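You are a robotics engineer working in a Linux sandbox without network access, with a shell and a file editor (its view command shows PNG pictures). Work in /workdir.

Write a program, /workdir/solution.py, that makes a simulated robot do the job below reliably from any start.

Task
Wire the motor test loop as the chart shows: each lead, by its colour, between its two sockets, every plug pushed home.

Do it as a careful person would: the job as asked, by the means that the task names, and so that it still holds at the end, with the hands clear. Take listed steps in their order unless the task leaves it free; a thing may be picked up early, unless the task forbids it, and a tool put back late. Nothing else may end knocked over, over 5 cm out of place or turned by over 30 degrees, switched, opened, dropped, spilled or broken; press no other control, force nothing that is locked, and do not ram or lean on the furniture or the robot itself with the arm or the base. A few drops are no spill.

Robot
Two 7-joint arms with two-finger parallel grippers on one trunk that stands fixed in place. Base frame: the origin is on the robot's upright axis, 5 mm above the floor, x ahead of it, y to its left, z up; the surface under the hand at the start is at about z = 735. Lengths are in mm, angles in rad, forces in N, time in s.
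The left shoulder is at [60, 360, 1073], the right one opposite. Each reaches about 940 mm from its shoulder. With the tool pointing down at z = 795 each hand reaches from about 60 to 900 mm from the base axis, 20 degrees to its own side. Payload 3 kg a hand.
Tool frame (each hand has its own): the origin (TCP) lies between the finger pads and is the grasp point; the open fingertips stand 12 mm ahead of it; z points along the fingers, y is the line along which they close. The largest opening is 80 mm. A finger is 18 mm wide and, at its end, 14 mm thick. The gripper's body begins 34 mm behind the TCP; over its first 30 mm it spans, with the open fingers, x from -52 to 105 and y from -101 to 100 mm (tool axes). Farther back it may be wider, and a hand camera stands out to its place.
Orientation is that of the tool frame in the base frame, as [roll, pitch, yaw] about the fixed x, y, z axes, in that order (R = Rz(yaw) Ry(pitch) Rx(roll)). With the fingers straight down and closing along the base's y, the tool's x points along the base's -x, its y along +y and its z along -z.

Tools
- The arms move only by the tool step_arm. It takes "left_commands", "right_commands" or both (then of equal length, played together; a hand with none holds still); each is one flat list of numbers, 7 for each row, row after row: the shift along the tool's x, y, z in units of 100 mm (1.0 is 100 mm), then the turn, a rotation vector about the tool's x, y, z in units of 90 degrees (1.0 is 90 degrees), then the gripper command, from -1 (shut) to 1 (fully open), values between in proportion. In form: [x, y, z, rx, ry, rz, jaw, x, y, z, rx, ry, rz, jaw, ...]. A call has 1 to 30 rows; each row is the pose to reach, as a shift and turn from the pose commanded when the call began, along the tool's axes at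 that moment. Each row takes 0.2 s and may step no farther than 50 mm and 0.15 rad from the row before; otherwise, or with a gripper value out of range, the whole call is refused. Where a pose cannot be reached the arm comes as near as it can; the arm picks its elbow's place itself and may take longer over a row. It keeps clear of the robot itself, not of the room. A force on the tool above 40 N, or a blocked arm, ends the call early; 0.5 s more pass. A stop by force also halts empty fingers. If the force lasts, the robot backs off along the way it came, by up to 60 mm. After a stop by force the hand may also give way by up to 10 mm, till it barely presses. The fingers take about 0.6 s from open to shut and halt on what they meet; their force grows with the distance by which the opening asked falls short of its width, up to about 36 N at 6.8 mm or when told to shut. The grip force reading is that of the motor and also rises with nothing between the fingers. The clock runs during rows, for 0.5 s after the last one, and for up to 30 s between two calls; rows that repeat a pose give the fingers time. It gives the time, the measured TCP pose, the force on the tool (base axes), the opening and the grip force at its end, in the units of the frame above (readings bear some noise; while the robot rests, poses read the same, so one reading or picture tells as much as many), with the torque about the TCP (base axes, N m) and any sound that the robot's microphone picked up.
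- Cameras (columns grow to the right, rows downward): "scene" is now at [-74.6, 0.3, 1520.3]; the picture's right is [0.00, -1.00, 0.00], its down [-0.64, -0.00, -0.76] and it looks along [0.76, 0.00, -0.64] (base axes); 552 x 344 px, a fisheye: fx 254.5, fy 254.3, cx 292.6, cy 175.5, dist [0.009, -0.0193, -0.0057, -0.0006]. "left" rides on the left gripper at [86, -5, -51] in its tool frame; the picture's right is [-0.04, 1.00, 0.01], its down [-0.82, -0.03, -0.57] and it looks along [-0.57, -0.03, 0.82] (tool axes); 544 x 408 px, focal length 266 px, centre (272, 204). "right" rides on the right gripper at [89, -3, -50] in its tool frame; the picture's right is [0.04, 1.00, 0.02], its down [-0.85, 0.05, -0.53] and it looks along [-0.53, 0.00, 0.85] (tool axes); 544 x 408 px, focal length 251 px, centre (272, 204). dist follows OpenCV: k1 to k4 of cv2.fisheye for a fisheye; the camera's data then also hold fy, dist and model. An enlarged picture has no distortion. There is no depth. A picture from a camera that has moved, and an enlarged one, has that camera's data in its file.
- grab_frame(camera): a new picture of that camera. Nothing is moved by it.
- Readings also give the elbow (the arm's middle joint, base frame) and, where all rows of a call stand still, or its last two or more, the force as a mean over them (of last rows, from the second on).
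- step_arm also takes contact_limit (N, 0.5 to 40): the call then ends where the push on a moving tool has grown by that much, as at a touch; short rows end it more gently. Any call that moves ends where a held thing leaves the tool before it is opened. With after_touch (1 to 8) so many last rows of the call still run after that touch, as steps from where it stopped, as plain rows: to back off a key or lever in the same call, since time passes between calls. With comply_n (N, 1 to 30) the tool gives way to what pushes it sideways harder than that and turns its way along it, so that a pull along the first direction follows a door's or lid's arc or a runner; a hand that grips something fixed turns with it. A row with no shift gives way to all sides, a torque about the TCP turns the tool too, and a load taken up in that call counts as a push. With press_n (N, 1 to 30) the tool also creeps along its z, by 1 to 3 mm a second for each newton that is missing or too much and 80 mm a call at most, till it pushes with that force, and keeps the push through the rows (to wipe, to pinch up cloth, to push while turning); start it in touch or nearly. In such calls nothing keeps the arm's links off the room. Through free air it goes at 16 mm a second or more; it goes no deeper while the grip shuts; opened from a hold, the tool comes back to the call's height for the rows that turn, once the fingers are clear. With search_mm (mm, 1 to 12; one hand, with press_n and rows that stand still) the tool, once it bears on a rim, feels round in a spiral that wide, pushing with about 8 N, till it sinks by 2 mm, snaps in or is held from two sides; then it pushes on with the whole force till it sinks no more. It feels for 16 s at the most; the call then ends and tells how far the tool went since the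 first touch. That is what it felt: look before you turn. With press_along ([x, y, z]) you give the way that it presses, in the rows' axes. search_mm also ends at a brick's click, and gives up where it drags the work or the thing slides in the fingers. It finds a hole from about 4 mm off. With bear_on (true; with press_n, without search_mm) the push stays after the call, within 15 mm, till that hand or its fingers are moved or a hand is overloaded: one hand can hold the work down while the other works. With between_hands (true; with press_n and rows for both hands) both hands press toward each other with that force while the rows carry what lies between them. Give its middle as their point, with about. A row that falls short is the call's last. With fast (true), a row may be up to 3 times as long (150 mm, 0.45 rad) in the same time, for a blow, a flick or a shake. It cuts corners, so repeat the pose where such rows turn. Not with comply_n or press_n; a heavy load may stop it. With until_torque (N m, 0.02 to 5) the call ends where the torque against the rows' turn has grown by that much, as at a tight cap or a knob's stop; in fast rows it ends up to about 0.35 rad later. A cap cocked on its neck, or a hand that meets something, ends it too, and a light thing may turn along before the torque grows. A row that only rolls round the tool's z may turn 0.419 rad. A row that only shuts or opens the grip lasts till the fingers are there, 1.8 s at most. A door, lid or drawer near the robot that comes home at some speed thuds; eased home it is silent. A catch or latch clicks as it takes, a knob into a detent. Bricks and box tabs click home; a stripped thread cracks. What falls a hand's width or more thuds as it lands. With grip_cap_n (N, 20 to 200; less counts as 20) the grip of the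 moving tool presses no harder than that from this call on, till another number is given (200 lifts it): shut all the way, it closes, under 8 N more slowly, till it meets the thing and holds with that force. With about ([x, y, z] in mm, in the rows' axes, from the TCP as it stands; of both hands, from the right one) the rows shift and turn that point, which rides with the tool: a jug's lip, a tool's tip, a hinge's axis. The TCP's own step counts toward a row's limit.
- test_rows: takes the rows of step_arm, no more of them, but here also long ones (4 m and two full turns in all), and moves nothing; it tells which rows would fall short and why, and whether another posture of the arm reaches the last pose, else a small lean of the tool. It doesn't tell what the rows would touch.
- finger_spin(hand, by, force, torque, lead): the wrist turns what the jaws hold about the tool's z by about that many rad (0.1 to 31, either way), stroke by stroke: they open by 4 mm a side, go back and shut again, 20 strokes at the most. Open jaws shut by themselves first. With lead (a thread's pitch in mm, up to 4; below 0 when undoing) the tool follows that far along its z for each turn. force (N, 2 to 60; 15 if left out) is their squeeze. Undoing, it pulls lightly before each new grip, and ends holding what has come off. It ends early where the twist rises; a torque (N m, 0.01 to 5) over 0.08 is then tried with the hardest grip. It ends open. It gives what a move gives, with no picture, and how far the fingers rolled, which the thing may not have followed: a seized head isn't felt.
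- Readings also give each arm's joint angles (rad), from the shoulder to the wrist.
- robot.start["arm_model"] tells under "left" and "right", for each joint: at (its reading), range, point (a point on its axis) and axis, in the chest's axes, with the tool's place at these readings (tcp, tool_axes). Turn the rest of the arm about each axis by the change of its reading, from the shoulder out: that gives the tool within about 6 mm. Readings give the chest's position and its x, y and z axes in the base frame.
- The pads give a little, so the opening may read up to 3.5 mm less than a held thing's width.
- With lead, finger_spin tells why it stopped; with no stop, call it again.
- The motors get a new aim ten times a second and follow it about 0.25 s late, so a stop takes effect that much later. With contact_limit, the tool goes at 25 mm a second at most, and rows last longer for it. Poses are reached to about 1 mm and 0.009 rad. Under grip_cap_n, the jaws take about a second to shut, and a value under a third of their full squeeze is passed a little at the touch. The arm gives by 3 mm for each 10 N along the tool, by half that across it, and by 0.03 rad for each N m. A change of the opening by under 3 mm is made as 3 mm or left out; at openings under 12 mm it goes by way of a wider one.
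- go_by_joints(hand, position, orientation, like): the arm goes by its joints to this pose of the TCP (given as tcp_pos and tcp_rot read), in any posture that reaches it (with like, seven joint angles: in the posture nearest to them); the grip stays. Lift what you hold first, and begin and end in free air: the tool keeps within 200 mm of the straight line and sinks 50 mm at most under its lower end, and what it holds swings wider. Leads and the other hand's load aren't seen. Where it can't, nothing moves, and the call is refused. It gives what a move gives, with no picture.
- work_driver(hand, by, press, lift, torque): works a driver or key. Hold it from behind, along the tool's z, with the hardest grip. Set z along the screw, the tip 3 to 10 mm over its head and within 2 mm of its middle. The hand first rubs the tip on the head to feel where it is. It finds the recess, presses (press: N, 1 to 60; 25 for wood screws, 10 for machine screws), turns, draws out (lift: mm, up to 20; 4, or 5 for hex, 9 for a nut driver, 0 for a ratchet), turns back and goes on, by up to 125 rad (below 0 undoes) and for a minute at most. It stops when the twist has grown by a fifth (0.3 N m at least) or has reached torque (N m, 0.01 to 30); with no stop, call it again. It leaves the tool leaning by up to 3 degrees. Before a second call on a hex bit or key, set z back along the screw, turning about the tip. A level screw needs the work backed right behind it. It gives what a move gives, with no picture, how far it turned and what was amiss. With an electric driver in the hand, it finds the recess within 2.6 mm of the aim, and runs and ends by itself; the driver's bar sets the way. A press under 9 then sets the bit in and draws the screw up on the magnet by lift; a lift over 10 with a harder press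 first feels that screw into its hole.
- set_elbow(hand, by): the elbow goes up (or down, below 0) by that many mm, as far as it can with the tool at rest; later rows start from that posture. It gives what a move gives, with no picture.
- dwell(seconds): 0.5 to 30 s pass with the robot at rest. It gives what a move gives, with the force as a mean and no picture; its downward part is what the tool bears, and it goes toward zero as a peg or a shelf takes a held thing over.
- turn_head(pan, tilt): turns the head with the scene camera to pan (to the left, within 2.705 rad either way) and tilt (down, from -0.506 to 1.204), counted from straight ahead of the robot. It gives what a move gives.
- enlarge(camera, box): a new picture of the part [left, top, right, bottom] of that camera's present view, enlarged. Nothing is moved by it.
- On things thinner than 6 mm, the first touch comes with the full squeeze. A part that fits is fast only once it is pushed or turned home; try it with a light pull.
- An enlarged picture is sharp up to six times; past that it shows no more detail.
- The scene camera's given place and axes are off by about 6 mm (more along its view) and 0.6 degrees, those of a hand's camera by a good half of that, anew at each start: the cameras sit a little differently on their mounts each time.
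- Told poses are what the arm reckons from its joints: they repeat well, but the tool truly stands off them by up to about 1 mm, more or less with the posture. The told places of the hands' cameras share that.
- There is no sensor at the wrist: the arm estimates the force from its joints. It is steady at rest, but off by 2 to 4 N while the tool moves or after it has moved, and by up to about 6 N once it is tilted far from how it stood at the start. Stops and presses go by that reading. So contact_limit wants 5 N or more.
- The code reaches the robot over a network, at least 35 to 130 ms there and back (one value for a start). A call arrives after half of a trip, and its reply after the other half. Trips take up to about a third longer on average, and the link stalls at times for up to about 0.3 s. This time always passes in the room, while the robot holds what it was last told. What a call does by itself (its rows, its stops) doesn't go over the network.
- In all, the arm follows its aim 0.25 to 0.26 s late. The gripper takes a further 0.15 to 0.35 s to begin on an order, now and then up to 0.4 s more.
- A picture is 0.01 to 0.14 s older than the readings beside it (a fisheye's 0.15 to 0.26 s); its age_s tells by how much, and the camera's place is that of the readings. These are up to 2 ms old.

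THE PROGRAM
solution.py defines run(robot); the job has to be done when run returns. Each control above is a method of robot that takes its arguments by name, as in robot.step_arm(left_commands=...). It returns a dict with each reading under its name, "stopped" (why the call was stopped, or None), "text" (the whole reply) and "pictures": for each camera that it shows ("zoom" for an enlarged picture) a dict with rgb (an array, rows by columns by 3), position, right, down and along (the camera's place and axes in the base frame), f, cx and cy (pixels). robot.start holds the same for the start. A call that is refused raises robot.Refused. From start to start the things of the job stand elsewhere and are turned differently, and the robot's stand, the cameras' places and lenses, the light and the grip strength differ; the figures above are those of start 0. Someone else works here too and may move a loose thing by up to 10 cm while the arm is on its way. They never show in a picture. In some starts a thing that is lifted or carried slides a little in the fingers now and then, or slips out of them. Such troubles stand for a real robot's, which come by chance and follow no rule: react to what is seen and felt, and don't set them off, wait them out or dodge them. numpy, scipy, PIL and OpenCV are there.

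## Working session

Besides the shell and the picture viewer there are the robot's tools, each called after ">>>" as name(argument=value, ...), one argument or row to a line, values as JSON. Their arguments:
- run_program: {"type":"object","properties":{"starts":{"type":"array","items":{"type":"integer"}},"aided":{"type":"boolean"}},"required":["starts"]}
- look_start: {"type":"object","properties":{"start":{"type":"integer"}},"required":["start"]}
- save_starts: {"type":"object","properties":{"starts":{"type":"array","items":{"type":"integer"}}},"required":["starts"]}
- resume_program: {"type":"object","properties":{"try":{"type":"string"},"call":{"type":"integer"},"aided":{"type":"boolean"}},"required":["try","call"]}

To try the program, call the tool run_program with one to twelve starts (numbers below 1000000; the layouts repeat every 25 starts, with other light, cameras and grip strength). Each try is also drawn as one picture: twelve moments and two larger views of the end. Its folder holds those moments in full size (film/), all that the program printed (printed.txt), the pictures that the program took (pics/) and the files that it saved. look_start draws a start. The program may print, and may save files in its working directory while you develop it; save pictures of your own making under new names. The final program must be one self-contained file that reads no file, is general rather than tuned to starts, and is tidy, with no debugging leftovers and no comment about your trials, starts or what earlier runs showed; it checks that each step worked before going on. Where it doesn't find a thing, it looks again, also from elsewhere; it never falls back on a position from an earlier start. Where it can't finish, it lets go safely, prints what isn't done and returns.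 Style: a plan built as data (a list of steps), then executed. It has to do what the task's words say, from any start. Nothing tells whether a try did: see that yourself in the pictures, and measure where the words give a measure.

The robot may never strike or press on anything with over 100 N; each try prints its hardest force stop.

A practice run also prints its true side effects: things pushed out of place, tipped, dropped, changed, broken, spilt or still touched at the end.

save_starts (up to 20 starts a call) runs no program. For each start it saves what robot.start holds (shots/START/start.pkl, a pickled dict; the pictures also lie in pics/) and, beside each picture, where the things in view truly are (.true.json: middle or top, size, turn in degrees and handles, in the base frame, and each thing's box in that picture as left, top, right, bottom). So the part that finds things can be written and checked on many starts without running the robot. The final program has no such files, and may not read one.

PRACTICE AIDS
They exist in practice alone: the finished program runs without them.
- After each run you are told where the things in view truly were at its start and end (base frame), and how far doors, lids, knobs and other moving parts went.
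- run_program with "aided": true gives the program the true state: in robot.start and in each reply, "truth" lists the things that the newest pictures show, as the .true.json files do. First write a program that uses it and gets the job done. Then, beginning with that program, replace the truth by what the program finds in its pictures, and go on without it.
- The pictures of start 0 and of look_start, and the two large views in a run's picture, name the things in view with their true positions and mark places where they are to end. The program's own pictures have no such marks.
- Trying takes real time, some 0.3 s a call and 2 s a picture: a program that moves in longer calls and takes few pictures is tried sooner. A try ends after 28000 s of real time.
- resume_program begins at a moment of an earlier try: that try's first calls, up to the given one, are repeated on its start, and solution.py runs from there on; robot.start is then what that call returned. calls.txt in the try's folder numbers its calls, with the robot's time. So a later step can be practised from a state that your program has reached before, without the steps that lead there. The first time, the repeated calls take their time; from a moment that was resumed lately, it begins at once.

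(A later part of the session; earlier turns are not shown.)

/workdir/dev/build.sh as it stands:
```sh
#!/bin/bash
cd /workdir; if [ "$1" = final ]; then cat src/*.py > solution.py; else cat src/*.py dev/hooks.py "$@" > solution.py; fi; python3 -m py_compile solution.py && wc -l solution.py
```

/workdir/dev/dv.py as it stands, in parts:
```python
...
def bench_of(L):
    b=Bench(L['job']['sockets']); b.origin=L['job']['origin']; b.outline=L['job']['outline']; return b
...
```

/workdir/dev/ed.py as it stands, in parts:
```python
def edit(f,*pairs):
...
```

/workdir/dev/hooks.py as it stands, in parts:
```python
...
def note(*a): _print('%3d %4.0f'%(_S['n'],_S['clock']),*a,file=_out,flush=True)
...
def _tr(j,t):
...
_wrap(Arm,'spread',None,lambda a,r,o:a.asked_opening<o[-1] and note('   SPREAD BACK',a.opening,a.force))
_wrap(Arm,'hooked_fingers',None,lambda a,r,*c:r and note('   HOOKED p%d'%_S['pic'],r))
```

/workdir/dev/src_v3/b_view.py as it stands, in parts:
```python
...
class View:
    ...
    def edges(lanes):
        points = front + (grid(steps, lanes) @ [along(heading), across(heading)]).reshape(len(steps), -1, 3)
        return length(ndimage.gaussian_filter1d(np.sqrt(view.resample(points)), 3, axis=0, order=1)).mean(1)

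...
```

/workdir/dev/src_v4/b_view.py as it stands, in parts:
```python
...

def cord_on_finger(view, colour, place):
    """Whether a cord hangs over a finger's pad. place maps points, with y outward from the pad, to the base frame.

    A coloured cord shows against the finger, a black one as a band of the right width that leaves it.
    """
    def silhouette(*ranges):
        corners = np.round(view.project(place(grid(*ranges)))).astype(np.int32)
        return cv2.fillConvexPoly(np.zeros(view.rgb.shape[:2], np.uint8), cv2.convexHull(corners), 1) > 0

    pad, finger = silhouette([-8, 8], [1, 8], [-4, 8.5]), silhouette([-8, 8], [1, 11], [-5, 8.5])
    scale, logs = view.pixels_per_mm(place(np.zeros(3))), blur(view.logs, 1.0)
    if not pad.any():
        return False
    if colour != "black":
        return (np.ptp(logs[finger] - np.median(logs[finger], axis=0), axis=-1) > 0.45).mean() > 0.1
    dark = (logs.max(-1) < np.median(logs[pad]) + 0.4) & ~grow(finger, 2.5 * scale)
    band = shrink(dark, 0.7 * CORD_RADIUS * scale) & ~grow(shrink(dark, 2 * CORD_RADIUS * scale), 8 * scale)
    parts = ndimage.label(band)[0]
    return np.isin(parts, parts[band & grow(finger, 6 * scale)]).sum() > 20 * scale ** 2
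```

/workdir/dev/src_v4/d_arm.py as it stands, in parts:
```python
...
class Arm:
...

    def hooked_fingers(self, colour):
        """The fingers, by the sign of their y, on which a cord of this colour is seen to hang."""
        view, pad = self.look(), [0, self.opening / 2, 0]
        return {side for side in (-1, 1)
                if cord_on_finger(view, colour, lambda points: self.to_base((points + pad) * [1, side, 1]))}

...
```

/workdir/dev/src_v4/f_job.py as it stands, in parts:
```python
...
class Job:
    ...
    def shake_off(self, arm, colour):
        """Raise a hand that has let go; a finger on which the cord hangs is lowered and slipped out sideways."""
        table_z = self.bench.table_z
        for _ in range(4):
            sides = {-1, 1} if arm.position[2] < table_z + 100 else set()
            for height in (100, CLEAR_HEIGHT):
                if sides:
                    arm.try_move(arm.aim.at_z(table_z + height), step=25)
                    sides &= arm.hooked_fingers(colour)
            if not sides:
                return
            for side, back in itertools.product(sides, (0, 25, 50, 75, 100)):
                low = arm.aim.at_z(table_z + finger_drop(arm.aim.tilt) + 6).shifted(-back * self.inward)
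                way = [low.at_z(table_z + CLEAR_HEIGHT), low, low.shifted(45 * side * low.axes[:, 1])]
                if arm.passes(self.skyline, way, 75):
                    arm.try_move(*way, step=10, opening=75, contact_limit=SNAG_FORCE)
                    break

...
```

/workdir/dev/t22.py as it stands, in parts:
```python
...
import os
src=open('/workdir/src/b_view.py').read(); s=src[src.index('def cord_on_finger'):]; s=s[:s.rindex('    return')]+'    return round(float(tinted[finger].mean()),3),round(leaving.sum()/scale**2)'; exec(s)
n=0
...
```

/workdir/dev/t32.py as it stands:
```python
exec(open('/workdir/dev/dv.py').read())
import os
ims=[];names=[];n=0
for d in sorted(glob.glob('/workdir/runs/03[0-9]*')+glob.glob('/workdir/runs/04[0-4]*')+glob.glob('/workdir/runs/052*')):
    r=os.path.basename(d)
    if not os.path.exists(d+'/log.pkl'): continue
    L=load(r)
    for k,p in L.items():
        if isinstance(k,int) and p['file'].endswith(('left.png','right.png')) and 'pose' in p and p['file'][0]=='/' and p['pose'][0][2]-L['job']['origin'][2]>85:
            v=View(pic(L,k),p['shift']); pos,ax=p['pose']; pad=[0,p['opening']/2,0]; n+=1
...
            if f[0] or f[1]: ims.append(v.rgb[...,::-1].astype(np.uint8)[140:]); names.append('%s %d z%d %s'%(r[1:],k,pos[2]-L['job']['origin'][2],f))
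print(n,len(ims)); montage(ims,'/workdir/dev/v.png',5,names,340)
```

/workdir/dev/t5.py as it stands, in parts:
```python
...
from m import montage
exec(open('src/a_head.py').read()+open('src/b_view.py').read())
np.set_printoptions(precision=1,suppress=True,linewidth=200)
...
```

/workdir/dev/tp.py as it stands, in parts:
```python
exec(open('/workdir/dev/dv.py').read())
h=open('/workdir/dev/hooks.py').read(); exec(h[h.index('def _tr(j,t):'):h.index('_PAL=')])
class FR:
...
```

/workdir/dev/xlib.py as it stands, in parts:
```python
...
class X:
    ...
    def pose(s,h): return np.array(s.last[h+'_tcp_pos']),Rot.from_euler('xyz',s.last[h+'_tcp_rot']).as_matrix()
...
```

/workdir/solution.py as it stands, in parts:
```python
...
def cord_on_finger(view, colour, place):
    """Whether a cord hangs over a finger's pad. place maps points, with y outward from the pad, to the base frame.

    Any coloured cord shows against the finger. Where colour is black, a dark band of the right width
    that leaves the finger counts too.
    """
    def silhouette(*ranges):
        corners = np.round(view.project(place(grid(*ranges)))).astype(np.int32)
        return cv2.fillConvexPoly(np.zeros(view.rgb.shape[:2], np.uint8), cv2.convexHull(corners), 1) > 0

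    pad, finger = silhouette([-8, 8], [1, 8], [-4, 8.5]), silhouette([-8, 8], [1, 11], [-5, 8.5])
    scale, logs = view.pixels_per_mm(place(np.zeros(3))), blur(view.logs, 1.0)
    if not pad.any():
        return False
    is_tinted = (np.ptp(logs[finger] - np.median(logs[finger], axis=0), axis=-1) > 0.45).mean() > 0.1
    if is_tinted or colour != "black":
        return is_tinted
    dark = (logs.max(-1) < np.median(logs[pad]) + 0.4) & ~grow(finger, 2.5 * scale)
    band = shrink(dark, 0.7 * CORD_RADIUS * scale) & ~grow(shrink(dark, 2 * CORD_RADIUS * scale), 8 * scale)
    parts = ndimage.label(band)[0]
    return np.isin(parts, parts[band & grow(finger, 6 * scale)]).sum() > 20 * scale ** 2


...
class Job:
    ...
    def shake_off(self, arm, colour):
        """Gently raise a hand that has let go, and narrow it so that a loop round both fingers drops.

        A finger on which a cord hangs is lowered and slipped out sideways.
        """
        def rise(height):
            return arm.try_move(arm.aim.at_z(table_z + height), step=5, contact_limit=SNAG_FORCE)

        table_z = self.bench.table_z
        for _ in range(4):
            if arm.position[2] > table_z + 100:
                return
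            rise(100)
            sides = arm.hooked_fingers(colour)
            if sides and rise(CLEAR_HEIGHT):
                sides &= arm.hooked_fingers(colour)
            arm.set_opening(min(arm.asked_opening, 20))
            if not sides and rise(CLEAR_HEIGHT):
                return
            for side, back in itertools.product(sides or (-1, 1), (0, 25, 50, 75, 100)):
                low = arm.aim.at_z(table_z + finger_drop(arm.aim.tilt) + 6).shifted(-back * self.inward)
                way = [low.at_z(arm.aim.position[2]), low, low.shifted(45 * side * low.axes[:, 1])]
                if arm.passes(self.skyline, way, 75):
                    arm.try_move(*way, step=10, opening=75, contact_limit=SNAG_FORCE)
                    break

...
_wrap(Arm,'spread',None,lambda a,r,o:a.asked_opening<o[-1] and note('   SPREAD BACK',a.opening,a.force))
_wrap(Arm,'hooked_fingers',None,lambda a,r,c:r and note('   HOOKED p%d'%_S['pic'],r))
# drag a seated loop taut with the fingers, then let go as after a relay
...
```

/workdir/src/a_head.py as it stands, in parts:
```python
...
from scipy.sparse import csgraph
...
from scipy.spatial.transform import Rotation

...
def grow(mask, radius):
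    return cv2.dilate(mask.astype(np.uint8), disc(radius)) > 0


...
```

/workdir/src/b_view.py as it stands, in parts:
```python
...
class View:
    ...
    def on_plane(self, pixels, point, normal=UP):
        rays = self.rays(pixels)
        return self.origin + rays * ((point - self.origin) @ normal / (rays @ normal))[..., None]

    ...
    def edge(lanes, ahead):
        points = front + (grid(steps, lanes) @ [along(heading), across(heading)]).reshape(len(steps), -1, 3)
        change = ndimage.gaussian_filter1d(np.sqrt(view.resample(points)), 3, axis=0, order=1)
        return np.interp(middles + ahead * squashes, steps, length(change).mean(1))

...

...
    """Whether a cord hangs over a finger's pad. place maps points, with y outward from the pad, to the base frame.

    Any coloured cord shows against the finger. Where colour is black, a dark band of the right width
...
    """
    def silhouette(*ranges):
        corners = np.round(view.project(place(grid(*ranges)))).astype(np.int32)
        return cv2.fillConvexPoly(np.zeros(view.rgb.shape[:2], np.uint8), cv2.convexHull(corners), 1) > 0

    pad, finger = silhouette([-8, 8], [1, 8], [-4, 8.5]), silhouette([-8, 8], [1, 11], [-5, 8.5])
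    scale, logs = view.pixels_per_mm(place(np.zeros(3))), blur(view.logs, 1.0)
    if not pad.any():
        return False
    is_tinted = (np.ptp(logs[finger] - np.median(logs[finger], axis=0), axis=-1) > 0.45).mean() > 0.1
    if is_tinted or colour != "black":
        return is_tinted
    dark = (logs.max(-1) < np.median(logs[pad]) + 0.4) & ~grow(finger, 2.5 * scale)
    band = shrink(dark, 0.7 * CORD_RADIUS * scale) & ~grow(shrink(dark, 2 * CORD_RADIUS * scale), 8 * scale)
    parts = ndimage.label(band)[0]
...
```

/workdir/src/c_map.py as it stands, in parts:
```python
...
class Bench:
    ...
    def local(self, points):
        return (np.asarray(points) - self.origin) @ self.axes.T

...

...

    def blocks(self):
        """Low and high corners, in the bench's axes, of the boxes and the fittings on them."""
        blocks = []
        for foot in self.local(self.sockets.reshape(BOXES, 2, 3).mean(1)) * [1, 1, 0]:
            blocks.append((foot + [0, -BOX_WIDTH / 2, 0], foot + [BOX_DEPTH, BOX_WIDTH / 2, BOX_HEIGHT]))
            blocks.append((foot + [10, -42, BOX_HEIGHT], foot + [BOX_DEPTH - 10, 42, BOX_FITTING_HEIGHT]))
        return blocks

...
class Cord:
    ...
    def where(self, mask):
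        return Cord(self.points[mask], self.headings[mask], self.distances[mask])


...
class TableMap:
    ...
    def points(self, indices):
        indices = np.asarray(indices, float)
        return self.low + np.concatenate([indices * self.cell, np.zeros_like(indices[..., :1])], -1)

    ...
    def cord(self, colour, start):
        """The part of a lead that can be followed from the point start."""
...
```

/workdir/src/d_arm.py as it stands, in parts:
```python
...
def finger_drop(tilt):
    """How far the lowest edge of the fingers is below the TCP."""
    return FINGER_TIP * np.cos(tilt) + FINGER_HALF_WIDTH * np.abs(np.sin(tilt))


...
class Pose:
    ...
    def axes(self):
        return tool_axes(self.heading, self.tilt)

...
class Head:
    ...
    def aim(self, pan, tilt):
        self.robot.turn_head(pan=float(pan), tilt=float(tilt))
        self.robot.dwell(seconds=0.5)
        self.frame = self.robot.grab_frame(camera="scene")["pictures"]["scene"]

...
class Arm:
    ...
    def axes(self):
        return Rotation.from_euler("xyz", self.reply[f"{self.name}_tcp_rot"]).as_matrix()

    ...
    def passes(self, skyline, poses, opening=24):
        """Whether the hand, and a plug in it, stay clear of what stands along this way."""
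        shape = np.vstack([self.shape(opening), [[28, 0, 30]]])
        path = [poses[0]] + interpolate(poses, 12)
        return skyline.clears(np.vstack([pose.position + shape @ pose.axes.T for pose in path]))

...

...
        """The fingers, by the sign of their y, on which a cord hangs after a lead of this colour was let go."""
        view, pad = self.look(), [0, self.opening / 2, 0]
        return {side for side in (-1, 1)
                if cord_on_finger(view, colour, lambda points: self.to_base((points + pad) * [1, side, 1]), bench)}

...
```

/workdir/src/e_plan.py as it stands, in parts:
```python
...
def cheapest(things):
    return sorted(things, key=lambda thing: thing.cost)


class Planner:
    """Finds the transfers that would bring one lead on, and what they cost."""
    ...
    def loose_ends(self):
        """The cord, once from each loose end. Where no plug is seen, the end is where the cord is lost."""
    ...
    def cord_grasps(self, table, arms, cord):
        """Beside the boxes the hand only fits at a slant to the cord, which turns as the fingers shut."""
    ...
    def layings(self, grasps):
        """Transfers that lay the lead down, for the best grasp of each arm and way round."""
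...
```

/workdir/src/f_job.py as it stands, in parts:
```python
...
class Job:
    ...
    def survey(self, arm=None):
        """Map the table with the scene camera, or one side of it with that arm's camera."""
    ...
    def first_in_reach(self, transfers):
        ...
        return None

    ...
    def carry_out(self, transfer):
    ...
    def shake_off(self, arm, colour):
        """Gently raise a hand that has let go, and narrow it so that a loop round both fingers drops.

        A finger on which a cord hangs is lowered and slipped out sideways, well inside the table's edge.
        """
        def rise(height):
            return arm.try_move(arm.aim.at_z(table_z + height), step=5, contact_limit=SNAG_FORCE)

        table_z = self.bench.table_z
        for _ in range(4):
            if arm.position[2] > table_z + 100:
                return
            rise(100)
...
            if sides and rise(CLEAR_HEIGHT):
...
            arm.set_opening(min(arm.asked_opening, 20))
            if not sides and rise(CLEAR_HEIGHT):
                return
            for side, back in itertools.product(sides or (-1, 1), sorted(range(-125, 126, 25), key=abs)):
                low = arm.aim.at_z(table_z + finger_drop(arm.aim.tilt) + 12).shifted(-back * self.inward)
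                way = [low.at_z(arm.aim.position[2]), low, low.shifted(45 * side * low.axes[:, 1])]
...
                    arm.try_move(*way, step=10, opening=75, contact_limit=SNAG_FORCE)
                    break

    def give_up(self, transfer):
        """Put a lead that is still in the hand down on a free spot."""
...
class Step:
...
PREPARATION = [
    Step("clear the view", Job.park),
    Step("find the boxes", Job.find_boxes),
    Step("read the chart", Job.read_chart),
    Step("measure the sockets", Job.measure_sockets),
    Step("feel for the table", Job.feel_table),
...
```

```bash
cd /workdir && sed -n 132,140p src/c_map.py && python3 - <<'E'
exec(open('dev/ed.py').read())
edit('src/a_head.py','from scipy.spatial.transform','from scipy.spatial import ConvexHull\nfrom scipy.spatial.transform')
edit('src/c_map.py','''    def blocks(self):
''','''    def margin(self, points):
        """How far points are inside the part of the table top that lies before the boxes."""
        sides = ConvexHull(self.outline[:, :2]).equations
        return -np.maximum((points[..., :2] @ sides[:, :2].T + sides[:, 2]).max(-1), self.local(points)[..., 0])

    def blocks(self):
''')
edit('src/b_view.py','def cord_on_finger(view, colour, place):','def cord_on_finger(view, colour, place, bench):',
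'''    that leaves the finger counts too.
''','''    that leaves the finger counts too, as far as it shows against the table.
''',
'''    return np.isin(parts, parts[band & grow(finger, 6 * scale)]).sum() > 20 * scale ** 2
''','''    pixels = np.argwhere(np.isin(parts, parts[band & grow(finger, 6 * scale)]))[:, ::-1]
    return (bench.margin(view.on_plane(pixels, bench.origin)) > 20).sum() > 20 * scale ** 2
''')
edit('src/d_arm.py','def hooked_fingers(self, colour):','def hooked_fingers(self, colour, bench):',
'* [1, side, 1]))}','* [1, side, 1]), bench)}')
edit('src/f_job.py','sides = arm.hooked_fingers(colour)','sides = arm.hooked_fingers(colour, self.bench)',
'sides &= arm.hooked_fingers(colour)','sides &= arm.hooked_fingers(colour, self.bench)',
'itertools.product(sides or (-1, 1), (0, 25, 50, 75, 100))','itertools.product(sides or (-1, 1), sorted(range(-125, 126, 25), key=abs))',
'finger_drop(arm.aim.tilt) + 6)','finger_drop(arm.aim.tilt) + 12)',
'                if arm.passes(self.skyline, way, 75):','''                is_near_edge = min(self.bench.margin(pose.position) for pose in way) < 80
                if not is_near_edge and arm.passes(self.skyline, [arm.aim, *way], 75):''',
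'is lowered and slipped out sideways.','is lowered and slipped out sideways, well inside the table\'s edge.')
edit('dev/hooks.py',"lambda a,r,c:r and note('   HOOKED","lambda a,r,*c:r and note('   HOOKED")
edit('dev/t32.py',"@ax.T)]","@ax.T,bench_of(L))]","and p['file'][0]=='/':","and p['file'][0]=='/' and p['pose'][0][2]-L['job']['origin'][2]>85:","04[0-4]*')","04[0-4]*')+glob.glob('/workdir/runs/052*')","03[6-9]","03[0-9]")
E
python3 dev/t32.py
```

```text
    def table_outline(self):
        top = grow(shrink(self.bare, 3 / self.cell), 10 / self.cell)
        parts, _ = ndimage.label(shrink(top, 9 / self.cell))
        cells = np.argwhere(parts == np.bincount(parts.ravel())[1:].argmax() + 1)
        return self.points(cv2.convexHull(cells.astype(np.int32))[:, 0])

    def drop_shadows(self, before_boxes):
        """Dark patches that lie wholly between the boxes or beside other leads are no part of the black lead."""
        black = self.labels == BLACKTraceback (most recent call last):
  File "/workdir/dev/t32.py", line 11, in <module>
    f=[[s for s in(-1,1) if cord_on_finger(v,c,lambda q:pos+((q+pad)*[1,s,1])@ax.T,bench_of(L))] for c in('red','black')]
                            ~~~~~~~~~~~~~~^^^^^^^^^^^^^^^^^^^^^^^^^^^^^^^^^^^^^^^^^^^^^^^^^^^^^
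  File "/workdir/src/b_view.py", line 236, in cord_on_finger
    return (bench.margin(view.on_plane(pixels, bench.origin)) > 20).sum() > 20 * scale ** 2
            ~~~~~~~~~~~~^^^^^^^^^^^^^^^^^^^^^^^^^^^^^^^^^^^^^
  File "/workdir/src/c_map.py", line 29, in margin
    sides = ConvexHull(self.outline[:, :2]).equations
                       ~~~~~~~~~~~~^^^^^^^
TypeError: 'NoneType' object is not subscriptable
```

View /workdir/dev/v.png

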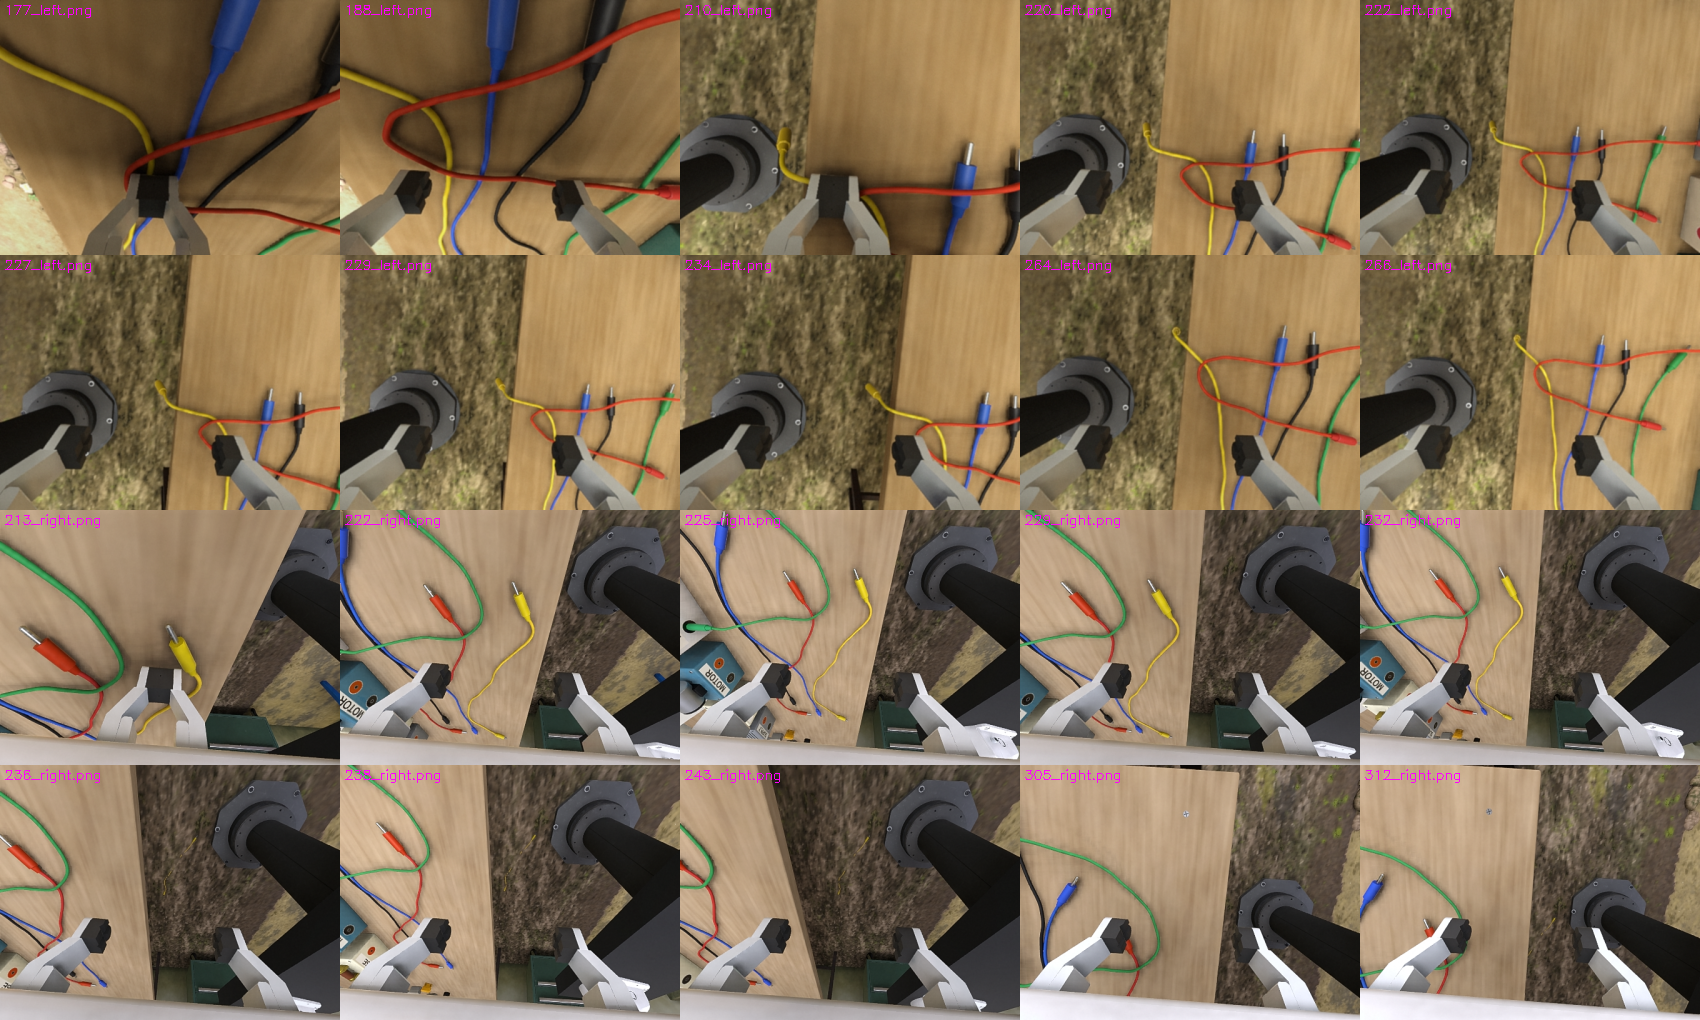

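```bash
cd /workdir && sed -i "s/^    L=load(r)$/    L=load(r)\n    if L.get('job',{}).get('outline') is None: continue/" dev/t32.py && python3 dev/t32.py; head -50 dev/e4[345].py | cut -c1-200 | head -60; diff <(cat runs/038_start57/solution.py | sed -n '/^_run=run/,$p' | tail -n +10) /dev/null | cut -c1-220
```

```text
221 3
==> dev/e43.py <==
_resume('033_start6',109)

==> dev/e44.py <==
# reject some plugs at the socket, so that they are laid down with a kink
_pi=Job.plug_in
def _rej(j,hold,lead,n):
    k=_S['inj']=_S.get('inj',-1)+1
    if k in (0,1,4,5,8): raise Setback('INJECTED')
    return _pi(j,hold,lead,n)
Job.plug_in=_rej

==> dev/e45.py <==
# many cord relays with different releases
def _top(j,arm,c,tag):
    _S['ctx']=tag; arm.look(); o=[o for o in _S['truth'] or [] if o['name']==c+' test lead']
    return int(o[0].get('top_z',o[0].get('foot_top_z',[0,0])[1])-j.bench.table_z) if o else -1
def _rel(j,arm):
    c,v=_S['col'],_S['var']; z=[]; base=arm.aim
    wide=lambda a,b: next((w for w in (75,55,35) if arm.passes(j.skyline,[a,b],w)),20)
    up=lambda h: base.shifted(h*UP)
    if v==0:
        arm.set_opening(20); z.append(_top(j,arm,c,'r0')); arm.try_move(up(12),step=5); arm.set_opening(wide(up(12),up(45))); arm.try_move(up(45),step=7)
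    elif v==1:
        arm.set_opening(14); z.append(_top(j,arm,c,'r0')); arm.try_move(up(45),step=7); arm.set_opening(wide(up(45),up(45)))
    else:
        arm.try_move(up(30),step=7); arm.set_opening(wide(up(30),up(45))); z.append(_top(j,arm,c,'r0')); arm.try_move(up(45),step=7)
    arm.try_move(up(130),step=25); z.append(_top(j,arm,c,'high')); k=_S['pic']
    if z[-1]>90:
        for s in (1,-1):
            low=up(4); side=low.shifted(s*45*across(base.heading))
            if not arm.passes(j.skyline,[low,side],arm.opening): z.append('noroom'); continue
            arm.try_move(low,step=15,contact_limit=8); arm.try_move(side,step=8,contact_limit=8); arm.try_move(side.shifted(126*UP),step=20); z.append(_top(j,arm,c,'high')); base=side.shifted(-4*UP)
            if z[-1]<90: break
        else: note('   STUCK'); _S['stuck']=1
    note('   REL',v,c,'front %.0f tilt %.0f op %.0f'%(_S['g'].to_front,np.degrees(base.tilt),arm.opening),z,'p%d'%k)
Job.release=_rel
def _trial(j):
    rng=np.random.default_rng(int(j.bench.origin[0]*10))
    for i in range(21):
        if _S.get('stuck'): raise RuntimeError('stuck')
        sv=j.survey(); lead=j.leads[i%5]; pl=Planner(sv,j.skyline,j.arms,lead); lo=rng.choice([60,110,150,190])
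        ts=[t for cord in pl.loose_ends() for t in pl.layings(pl.cord_grasps(sv,j.arms,cord.where((cord.distances>lo))))]
        t=j.first_in_reach(cheapest(ts))
        if not t: continue
        _S.update(col=lead.colour,var=i%3,g=t.grasp)
        try: j.carry_out(t)
        except Setback as e: note('setback',e); j.give_up(t)
PREPARATION.append(Step('trial',_trial)); WIRING_ROUNDS=0
1,35d0
< def _top(j,arm,c,tag):
<     _S['ctx']=tag; arm.look(); o=[o for o in _S['truth'] or [] if o['name']==c+' test lead']
<     return int(o[0].get('top_z',o[0].get('foot_top_z',[0,0])[1])-j.bench.table_z) if o else -1
< def _rel(j,arm):
<     c,v=_S['col'],_S['var']; z=[]; base=arm.aim
<     wide=lambda a,b: next((w for w in (75,55,35) if arm.passes(j.skyline,[a,b],w)),20)
<     up=lambda h: base.shifted(h*UP)
<     if v==0:
<         arm.set_opening(20); z.append(_top(j,arm,c,'r0')); arm.try_move(up(12),step=5); arm.set_opening(wide(up(12),up(45))); arm.try_move(up(45),step=7)
<     elif v==1:
<         arm.set_opening(14); z.append(_top(j,arm,c,'r0')); arm.try_move(up(45),step=7); arm.set_opening(wide(up(45),up(45)))
<     else:
<         arm.try_move(up(30),step=7); arm.set_opening(wide(up(30),up(45))); z.append(_top(j,arm,c,'r0')); arm.try_move(up(45),step=7)
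<     arm.try_move(up(130),step=25); z.append(_top(j,arm,c,'high')); k=_S['pic']
<     if z[-1]>90:
<         for s in (1,-1):
<             low=up(4); side=low.shifted(s*45*across(base.heading))
<             if not arm.passes(j.skyline,[low,side],arm.opening): z.append('noroom'); continue
<             arm.try_move(low,step=15,contact_limit=8); arm.try_move(side,step=8,contact_limit=8); arm.try_move(side.shifted(126*UP),step=20); z.append(_top(j,arm,c,'high')); base=side.shifted(-4*UP)
<             if z[-1]<90: break
<         else: note('   STUCK'); _S['stuck']=1
<     note('   REL',v,c,'front %.0f tilt %.0f op %.0f'%(_S['g'].to_front,np.degrees(base.tilt),arm.opening),z,'p%d'%k)
< Job.release=_rel
< def _trial(j):
<     rng=np.random.default_rng(int(j.bench.origin[0]*10))
<     for i in range(21):
<         if _S.get('stuck'): raise RuntimeError('stuck')
<         sv=j.survey(); lead=j.leads[i%5]; pl=Planner(sv,j.skyline,j.arms,lead); lo=rng.choice([60,110,150,190])
<         ts=[t for cord in pl.loose_ends() for t in pl.layings(pl.cord_grasps(sv,j.arms,cord.where((cord.distances>lo))))]
<         t=j.first_in_reach(cheapest(ts))
<         if not t: continue
<         _S.update(col=lead.colour,var=i%3,g=t.grasp)
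<         try: j.carry_out(t)
<         except Setback as e: note('setback',e); j.give_up(t)
< PREPARATION.append(Step('trial',_trial)); WIRING_ROUNDS=0
```

View /workdir/dev/v.png

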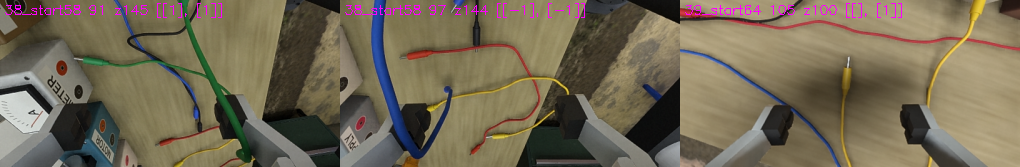

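```bash
cd /workdir && python3 - <<'E'
exec(open('dev/ed.py').read())
edit('src/c_map.py',('    def margin(self','    def blocks'),'''    def margin(self, points):
        """How far points are inside the table's front and side edges."""
        sides = ConvexHull(np.vstack([self.outline, self.outline + 200 * self.axes[0]])[:, :2]).equations
        return -(points[..., :2] @ sides[:, :2].T + sides[:, 2]).max(-1)

''')
edit('src/b_view.py','as far as it shows against the table.','unless the floor lies behind it.')
E
python3 dev/t32.py
```

```text
221 17
```

View /workdir/dev/v.png

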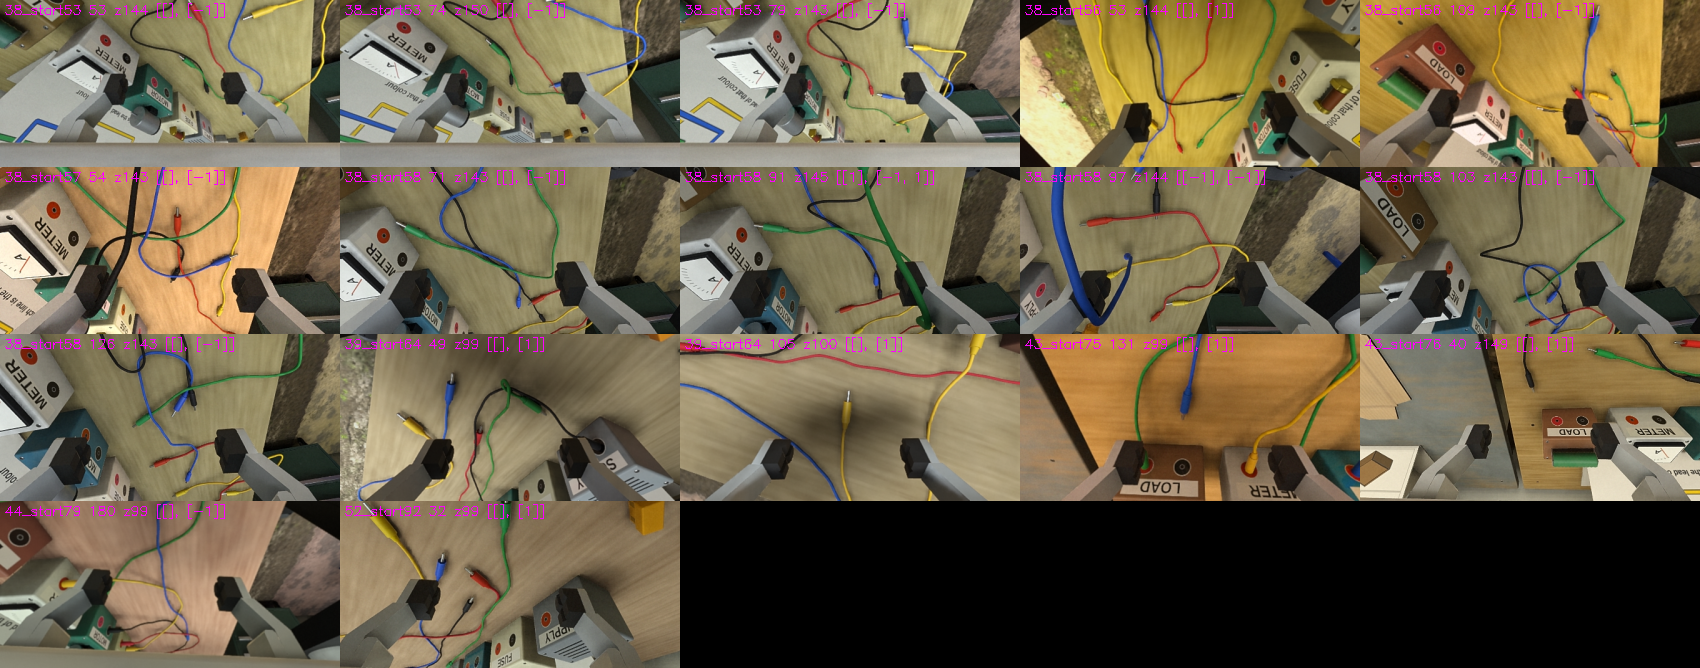

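```bash
cd /workdir && cat > dev/e62.py <<'E'
def _trial(j):
    rng=np.random.default_rng(int(j.bench.origin[0]*10))
    for i in range(6):
        sv=j.survey(); lead=j.leads[(i+4)%5]; pl=Planner(sv,j.skyline,j.arms,lead); lo=rng.choice([60,110,150])
        ts=[t for cord in pl.loose_ends() for t in pl.layings(pl.cord_grasps(sv,j.arms,cord.where((cord.distances>lo))))]
        t=j.first_in_reach(cheapest(ts))
        if not t: continue
        note('TRIAL p%d'%_S['pic'],_tr(j,t))
        try: j.carry_out(t)
        except Setback as e: note('setback',e); j.give_up(t)
        j.shake_off(t.grasp.arm,lead.colour)
PREPARATION.append(Step('trial',_trial))
E
dev/build.sh dev/e44.py dev/e62.py
```

```text
2048 solution.py
```

>>> run_program(
  starts=[108,102,93,94,95],
  aided=true,
)

```text
start 108: the program ran to its end; ended at 1642 s after 890 calls; force stops 0; side effects: none; picture: runs/053_start108/film.png
truly, at the start (base frame, mm): red test lead middle [665.0, 18.0, 737.0]; red plug middle [655.0, 255.0, 739.0], turned -172.0 degrees; red plug middle [660.0, -224.0, 739.0], turned -1.0 degrees; yellow test lead middle [558.0, 53.0, 736.0]; yellow plug middle [542.0, 281.0, 739.0], turned -40.0 degrees; yellow plug middle [579.0, -183.0, 739.0], turned 167.0 degrees; green test lead middle [755.0, 106.0, 736.0]; green plug middle [789.0, 328.0, 739.0], turned -20.0 degrees; green plug middle [770.0, -124.0, 739.0], turned 178.0 degrees; blue test lead middle [639.0, -12.0, 736.0]; blue plug middle [597.0, 212.0, 739.0], turned -142.0 degrees; blue plug middle [607.0, -250.0, 739.0], turned -13.0 degrees; black test lead middle [693.0, -68.0, 736.0]; black plug middle [692.0, 174.0, 739.0], turned -180.0 degrees; black plug middle [687.0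, -307.0, 739.0], turned -179.0 degrees; orange fuse link middle [760.0, 415.0, 747.0], turned -129.0 degrees
truly, at the end (base frame, mm): red test lead middle [666.0, 164.0, 748.0]; red plug middle [786.0, 95.0, 766.0], turned -91.0 degrees; yellow test lead middle [681.0, -17.0, 748.0]; yellow plug middle [782.0, -165.0, 766.0], turned -92.0 degrees; green test lead middle [662.0, -217.0, 750.0]; green plug middle [783.0, -120.0, 766.0], turned -92.0 degrees; green plug middle [780.0, -295.0, 766.0], turned 38.0 degrees; blue test lead middle [665.0, -142.0, 745.0]; blue plug middle [780.0, -250.0, 766.0], turned 89.0 degrees; blue plug middle [784.0, -35.0, 766.0], turned 89.0 degrees; black test lead middle [677.0, 144.0, 747.0]; black plug middle [785.0, 10.0, 766.0], turned 89.0 degrees; black dimmer knob middle [672.0, 508.0, 743.0], turned -59.0 degrees; cream outlet module middle [712.0, 598.0, 751.0], turned -91.0 degrees; brown spares box lid flap middle [686.0, -600.0, 736.0], turned to 0.0 degrees (shut 90.0, open 0.0); orange fuse link middle [760.0, 415.0, 747.0], turned -129.0 degrees
truly, parts that move: brown spares box lid flap turns from 90 (shut) to 0 (open) degrees: 0 at the start, 0 to 0 on the way, 0 at the end; brown spares box left lid wing turns from 90 (shut) to 0 (open) degrees: 0 at the start, 0 to 0 on the way, 0 at the end; brown spares box lid turns from 90 (shut) to 0 (open) degrees: 0 at the start, 0 to 0 on the way, 0 at the end; brown spares box right lid wing turns from 90 (shut) to 0 (open) degrees: 0 at the start, 0 to 0 on the way, 0 at the end
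black lead: INJECTED; trying again
black lead: INJECTED; trying again
blue lead: INJECTED; trying again
blue lead: INJECTED; trying again
red lead: INJECTED; trying again
green lead: the fingers do not hold it (they are 0.0 mm apart); trying again
All leads are connected.

start 102: the program ran to its end; ended at 1613 s after 927 calls; force stops 0; side effects: none; picture: runs/053_start102/film.png
truly, at the start (base frame, mm): red test lead middle [698.0, -26.0, 737.0]; red plug middle [705.0, 203.0, 739.0], turned -20.0 degrees; red plug middle [591.0, -221.0, 738.0], turned 133.0 degrees; yellow test lead middle [542.0, -65.0, 735.0]; yellow plug middle [528.0, 155.0, 739.0], turned 14.0 degrees; yellow plug middle [482.0, -286.0, 739.0], turned -56.0 degrees; green test lead middle [668.0, -122.0, 737.0]; green plug middle [756.0, 102.0, 738.0], turned -21.0 degrees; green plug middle [556.0, -322.0, 739.0], turned 149.0 degrees; blue test lead middle [562.0, -111.0, 735.0]; blue plug middle [625.0, 120.0, 739.0], turned 131.0 degrees; blue plug middle [523.0, -343.0, 739.0], turned 116.0 degrees; black test lead middle [635.0, -117.0, 736.0]; black plug middle [663.0, 97.0, 739.0], turned -175.0 degrees; black plug middle [619.0, -331.0, 738.0], turned -43.0 degrees
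truly, at the end (base frame, mm): red test lead middle [666.0, 42.0, 749.0]; red plug middle [805.0, 99.0, 767.0], turned -103.0 degrees; red plug middle [776.0, -27.0, 767.0], turned 78.0 degrees; yellow test lead middle [655.0, -114.0, 754.0]; yellow plug middle [787.0, 19.0, 767.0], turned -103.0 degrees; yellow plug middle [719.0, -281.0, 767.0], turned 80.0 degrees; green test lead middle [598.0, -318.0, 748.0]; green plug middle [730.0, -234.0, 767.0], turned -103.0 degrees; green plug middle [691.0, -408.0, 767.0], turned 79.0 degrees; blue test lead middle [608.0, -230.0, 750.0]; blue plug middle [748.0, -154.0, 767.0], turned -101.0 degrees; blue plug middle [701.0, -361.0, 767.0], turned -104.0 degrees; black test lead middle [676.0, 34.0, 747.0]; black plug middle [758.0, -108.0, 767.0], turned -102.0 degrees; orange fuse link middle [744.0, 367.0, 745.0], turned -134.0 degrees; brown spares box lid flap middle [541.0, -687.0, 735.0], turned to 0.0 degrees (shut 90.0, open 0.0)
truly, parts that move: brown spares box lid flap turns from 90 (shut) to 0 (open) degrees: 0 at the start, 0 to 0 on the way, 0 at the end; brown spares box left lid wing turns from 90 (shut) to 0 (open) degrees: 0 at the start, 0 to 0 on the way, 0 at the end; brown spares box lid turns from 90 (shut) to 0 (open) degrees: 0 at the start, 0 to 0 on the way, 0 at the end; brown spares box right lid wing turns from 90 (shut) to 0 (open) degrees: 0 at the start, 0 to 0 on the way, 0 at the end
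black lead: INJECTED; trying again
black lead: INJECTED; trying again
green lead: INJECTED; trying again
green lead: INJECTED; trying again
red lead: INJECTED; trying again
red lead: the left arm did not get there (out of reach); trying again
All leads are connected.

start 93: the program ran to its end; ended at 1483 s after 872 calls; force stops 0; side effects: none; picture: runs/053_start93/film.png
truly, at the start (base frame, mm): red test lead middle [643.0, 83.0, 743.0]; red plug middle [637.0, 326.0, 746.0], turned 128.0 degrees; red plug middle [648.0, -159.0, 746.0], turned 177.0 degrees; yellow test lead middle [629.0, 73.0, 743.0]; yellow plug middle [664.0, 307.0, 746.0], turned 5.0 degrees; yellow plug middle [597.0, -162.0, 746.0], turned 172.0 degrees; green test lead middle [737.0, -99.0, 743.0]; green plug middle [738.0, 140.0, 746.0], turned -7.0 degrees; green plug middle [686.0, -329.0, 746.0], turned 157.0 degrees; blue test lead middle [606.0, -11.0, 744.0]; blue plug middle [554.0, 219.0, 746.0], turned -141.0 degrees; blue plug middle [600.0, -243.0, 746.0], turned -27.0 degrees; black test lead middle [688.0, -54.0, 743.0]; black plug middle [728.0, 184.0, 746.0], turned 177.0 degrees; black plug middle [676.0, -295.0, 746.0], turned 7.0 degrees
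truly, at the end (base frame, mm): red test lead middle [675.0, 153.0, 756.0]; red plug middle [802.0, 203.0, 772.0], turned 88.0 degrees; red plug middle [794.0, 73.0, 772.0], turned -93.0 degrees; yellow test lead middle [685.0, -26.0, 752.0]; yellow plug middle [797.0, 118.0, 772.0], turned -93.0 degrees; yellow plug middle [778.0, -186.0, 772.0], turned 87.0 degrees; green test lead middle [713.0, -284.0, 763.0]; green plug middle [770.0, -316.0, 772.0], turned -93.0 degrees; green plug middle [781.0, -142.0, 772.0], turned -93.0 degrees; blue test lead middle [663.0, -159.0, 756.0]; blue plug middle [786.0, -56.0, 772.0], turned 86.0 degrees; blue plug middle [773.0, -271.0, 772.0], turned -94.0 degrees; black test lead middle [754.0, 95.0, 752.0]; black plug middle [789.0, -12.0, 772.0], turned -92.0 degrees; black dimmer knob middle [715.0, 506.0, 749.0], turned -88.0 degrees; orange fuse link middle [756.0, 462.0, 752.0], turned -36.0 degrees
truly, parts that move: brown spares box lid flap turns from 90 (shut) to 0 (open) degrees: 0 at the start, 0 to 0 on the way, 0 at the end; brown spares box left lid wing turns from 90 (shut) to 0 (open) degrees: 0 at the start, 0 to 0 on the way, 0 at the end; brown spares box lid turns from 90 (shut) to 0 (open) degrees: 0 at the start, 0 to 0 on the way, 0 at the end; brown spares box right lid wing turns from 90 (shut) to 0 (open) degrees: 0 at the start, 0 to 0 on the way, 0 at the end
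black lead: INJECTED; trying again
black lead: INJECTED; trying again
black lead: the plug does not sit well in the fingers; trying again
black lead: INJECTED; trying again
black lead: INJECTED; trying again
green lead: INJECTED; trying again
All leads are connected.

start 94: the program ran to its end; ended at 1431 s after 801 calls; force stops 0; side effects: none; picture: runs/053_start94/film.png
truly, at the start (base frame, mm): red test lead middle [592.0, -5.0, 747.0]; red plug middle [600.0, 209.0, 749.0], turned -53.0 degrees; red plug middle [571.0, -225.0, 749.0], turned 179.0 degrees; yellow test lead middle [519.0, 98.0, 747.0]; yellow plug middle [518.0, 325.0, 749.0], turned -48.0 degrees; yellow plug middle [559.0, -131.0, 749.0], turned -140.0 degrees; green test lead middle [684.0, 72.0, 746.0]; green plug middle [704.0, 286.0, 749.0], turned 67.0 degrees; green plug middle [664.0, -163.0, 749.0], turned 175.0 degrees; blue test lead middle [594.0, 11.0, 747.0]; blue plug middle [588.0, 237.0, 749.0], turned -37.0 degrees; blue plug middle [648.0, -220.0, 749.0], turned 177.0 degrees; black test lead middle [704.0, 25.0, 747.0]; black plug middle [643.0, 254.0, 749.0], turned 9.0 degrees; black plug middle [729.0, -208.0, 749.0], turned -170.0 degrees; orange fuse link middle [637.0, 500.0, 757.0], turned -36.0 degrees
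truly, at the end (base frame, mm): red test lead middle [649.0, 205.0, 769.0]; red plug middle [749.0, 208.0, 776.0], turned -83.0 degrees; red plug middle [732.0, 337.0, 776.0], turned -83.0 degrees; yellow test lead middle [661.0, 93.0, 760.0]; yellow plug middle [743.0, 253.0, 776.0], turned -84.0 degrees; yellow plug middle [781.0, -50.0, 776.0], turned -82.0 degrees; green test lead middle [675.0, -114.0, 766.0]; green plug middle [797.0, -179.0, 776.0], turned -83.0 degrees; blue test lead middle [659.0, -33.0, 755.0]; blue plug middle [765.0, 79.0, 776.0], turned -83.0 degrees; blue plug middle [792.0, -134.0, 776.0], turned -83.0 degrees; black test lead middle [635.0, 233.0, 758.0]; black plug middle [759.0, 124.0, 776.0], turned -83.0 degrees; black plug middle [727.0, 382.0, 776.0], turned 98.0 degrees; orange fuse link middle [637.0, 500.0, 757.0], turned -36.0 degrees; black dimmer knob middle [576.0, 560.0, 752.0], turned -48.0 degrees
truly, parts that move: brown spares box left lid wing turns from 90 (shut) to 0 (open) degrees: 0 at the start, 0 to 0 on the way, 0 at the end; brown spares box lid flap turns from 90 (shut) to 0 (open) degrees: 0 at the start, 0 to 0 on the way, 0 at the end; brown spares box lid turns from 90 (shut) to 0 (open) degrees: 0 at the start, 0 to 0 on the way, 0 at the end; brown spares box left back ear turns from 90 (shut) to 0 (open) degrees: 0 at the start, 0 to 0 on the way, 0 at the end
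black lead: INJECTED; trying again
black lead: INJECTED; trying again
red lead: INJECTED; trying again
red lead: INJECTED; trying again
blue lead: INJECTED; trying again
All leads are connected.

start 95: the program ran to its end; ended at 1619 s after 885 calls; force stops 0; side effects: none; picture: runs/053_start95/film.png
truly, at the start (base frame, mm): red test lead middle [649.0, 216.0, 735.0]; red plug middle [665.0, 452.0, 738.0], turned -34.0 degrees; red plug middle [651.0, -27.0, 738.0], turned -180.0 degrees; yellow test lead middle [592.0, 86.0, 737.0]; yellow plug middle [603.0, 308.0, 738.0], turned -37.0 degrees; yellow plug middle [683.0, -120.0, 738.0], turned -10.0 degrees; green test lead middle [725.0, 181.0, 735.0]; green plug middle [747.0, 386.0, 738.0], turned -33.0 degrees; green plug middle [757.0, -29.0, 738.0], turned 160.0 degrees; blue test lead middle [557.0, 25.0, 735.0]; blue plug middle [534.0, 267.0, 738.0], turned -171.0 degrees; blue plug middle [568.0, -218.0, 738.0], turned -6.0 degrees; black test lead middle [678.0, 116.0, 735.0]; black plug middle [644.0, 357.0, 738.0], turned 9.0 degrees; black plug middle [744.0, -102.0, 738.0], turned -118.0 degrees; orange fuse link middle [692.0, 552.0, 745.0], turned -74.0 degrees
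truly, at the end (base frame, mm): red test lead middle [648.0, 283.0, 749.0]; red plug middle [770.0, 188.0, 766.0], turned -86.0 degrees; yellow test lead middle [676.0, 84.0, 748.0]; yellow plug middle [767.0, 235.0, 766.0], turned -85.0 degrees; yellow plug middle [792.0, -71.0, 766.0], turned -84.0 degrees; green test lead middle [677.0, -95.0, 749.0]; green plug middle [788.0, -24.0, 766.0], turned -86.0 degrees; green plug middle [803.0, -201.0, 766.0], turned -85.0 degrees; blue test lead middle [673.0, -71.0, 748.0]; blue plug middle [799.0, -153.0, 766.0], turned -85.0 degrees; black test lead middle [656.0, 233.0, 748.0]; black plug middle [778.0, 106.0, 766.0], turned -85.0 degrees; black dimmer knob middle [639.0, 571.0, 740.0], turned -70.0 degrees; orange fuse link middle [692.0, 552.0, 745.0], turned -74.0 degrees; brown spares box left lid wing middle [651.0, -608.0, 734.0], turned to 0.0 degrees (shut 90.0, open 0.0); brown spares box lid flap middle [743.0, -512.0, 734.0], turned to 0.0 degrees (shut 90.0, open 0.0)
truly, parts that move: brown spares box lid flap turns from 90 (shut) to 0 (open) degrees: 0 at the start, 0 to 0 on the way, 0 at the end; brown spares box left lid wing turns from 90 (shut) to 0 (open) degrees: 0 at the start, 0 to 0 on the way, 0 at the end; brown spares box lid turns from 90 (shut) to 0 (open) degrees: 0 at the start, 0 to 0 on the way, 0 at the end
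black lead: INJECTED; trying again
black lead: INJECTED; trying again
red lead: INJECTED; trying again
red lead: INJECTED; trying again
green lead: INJECTED; trying again
All leads are connected.
```

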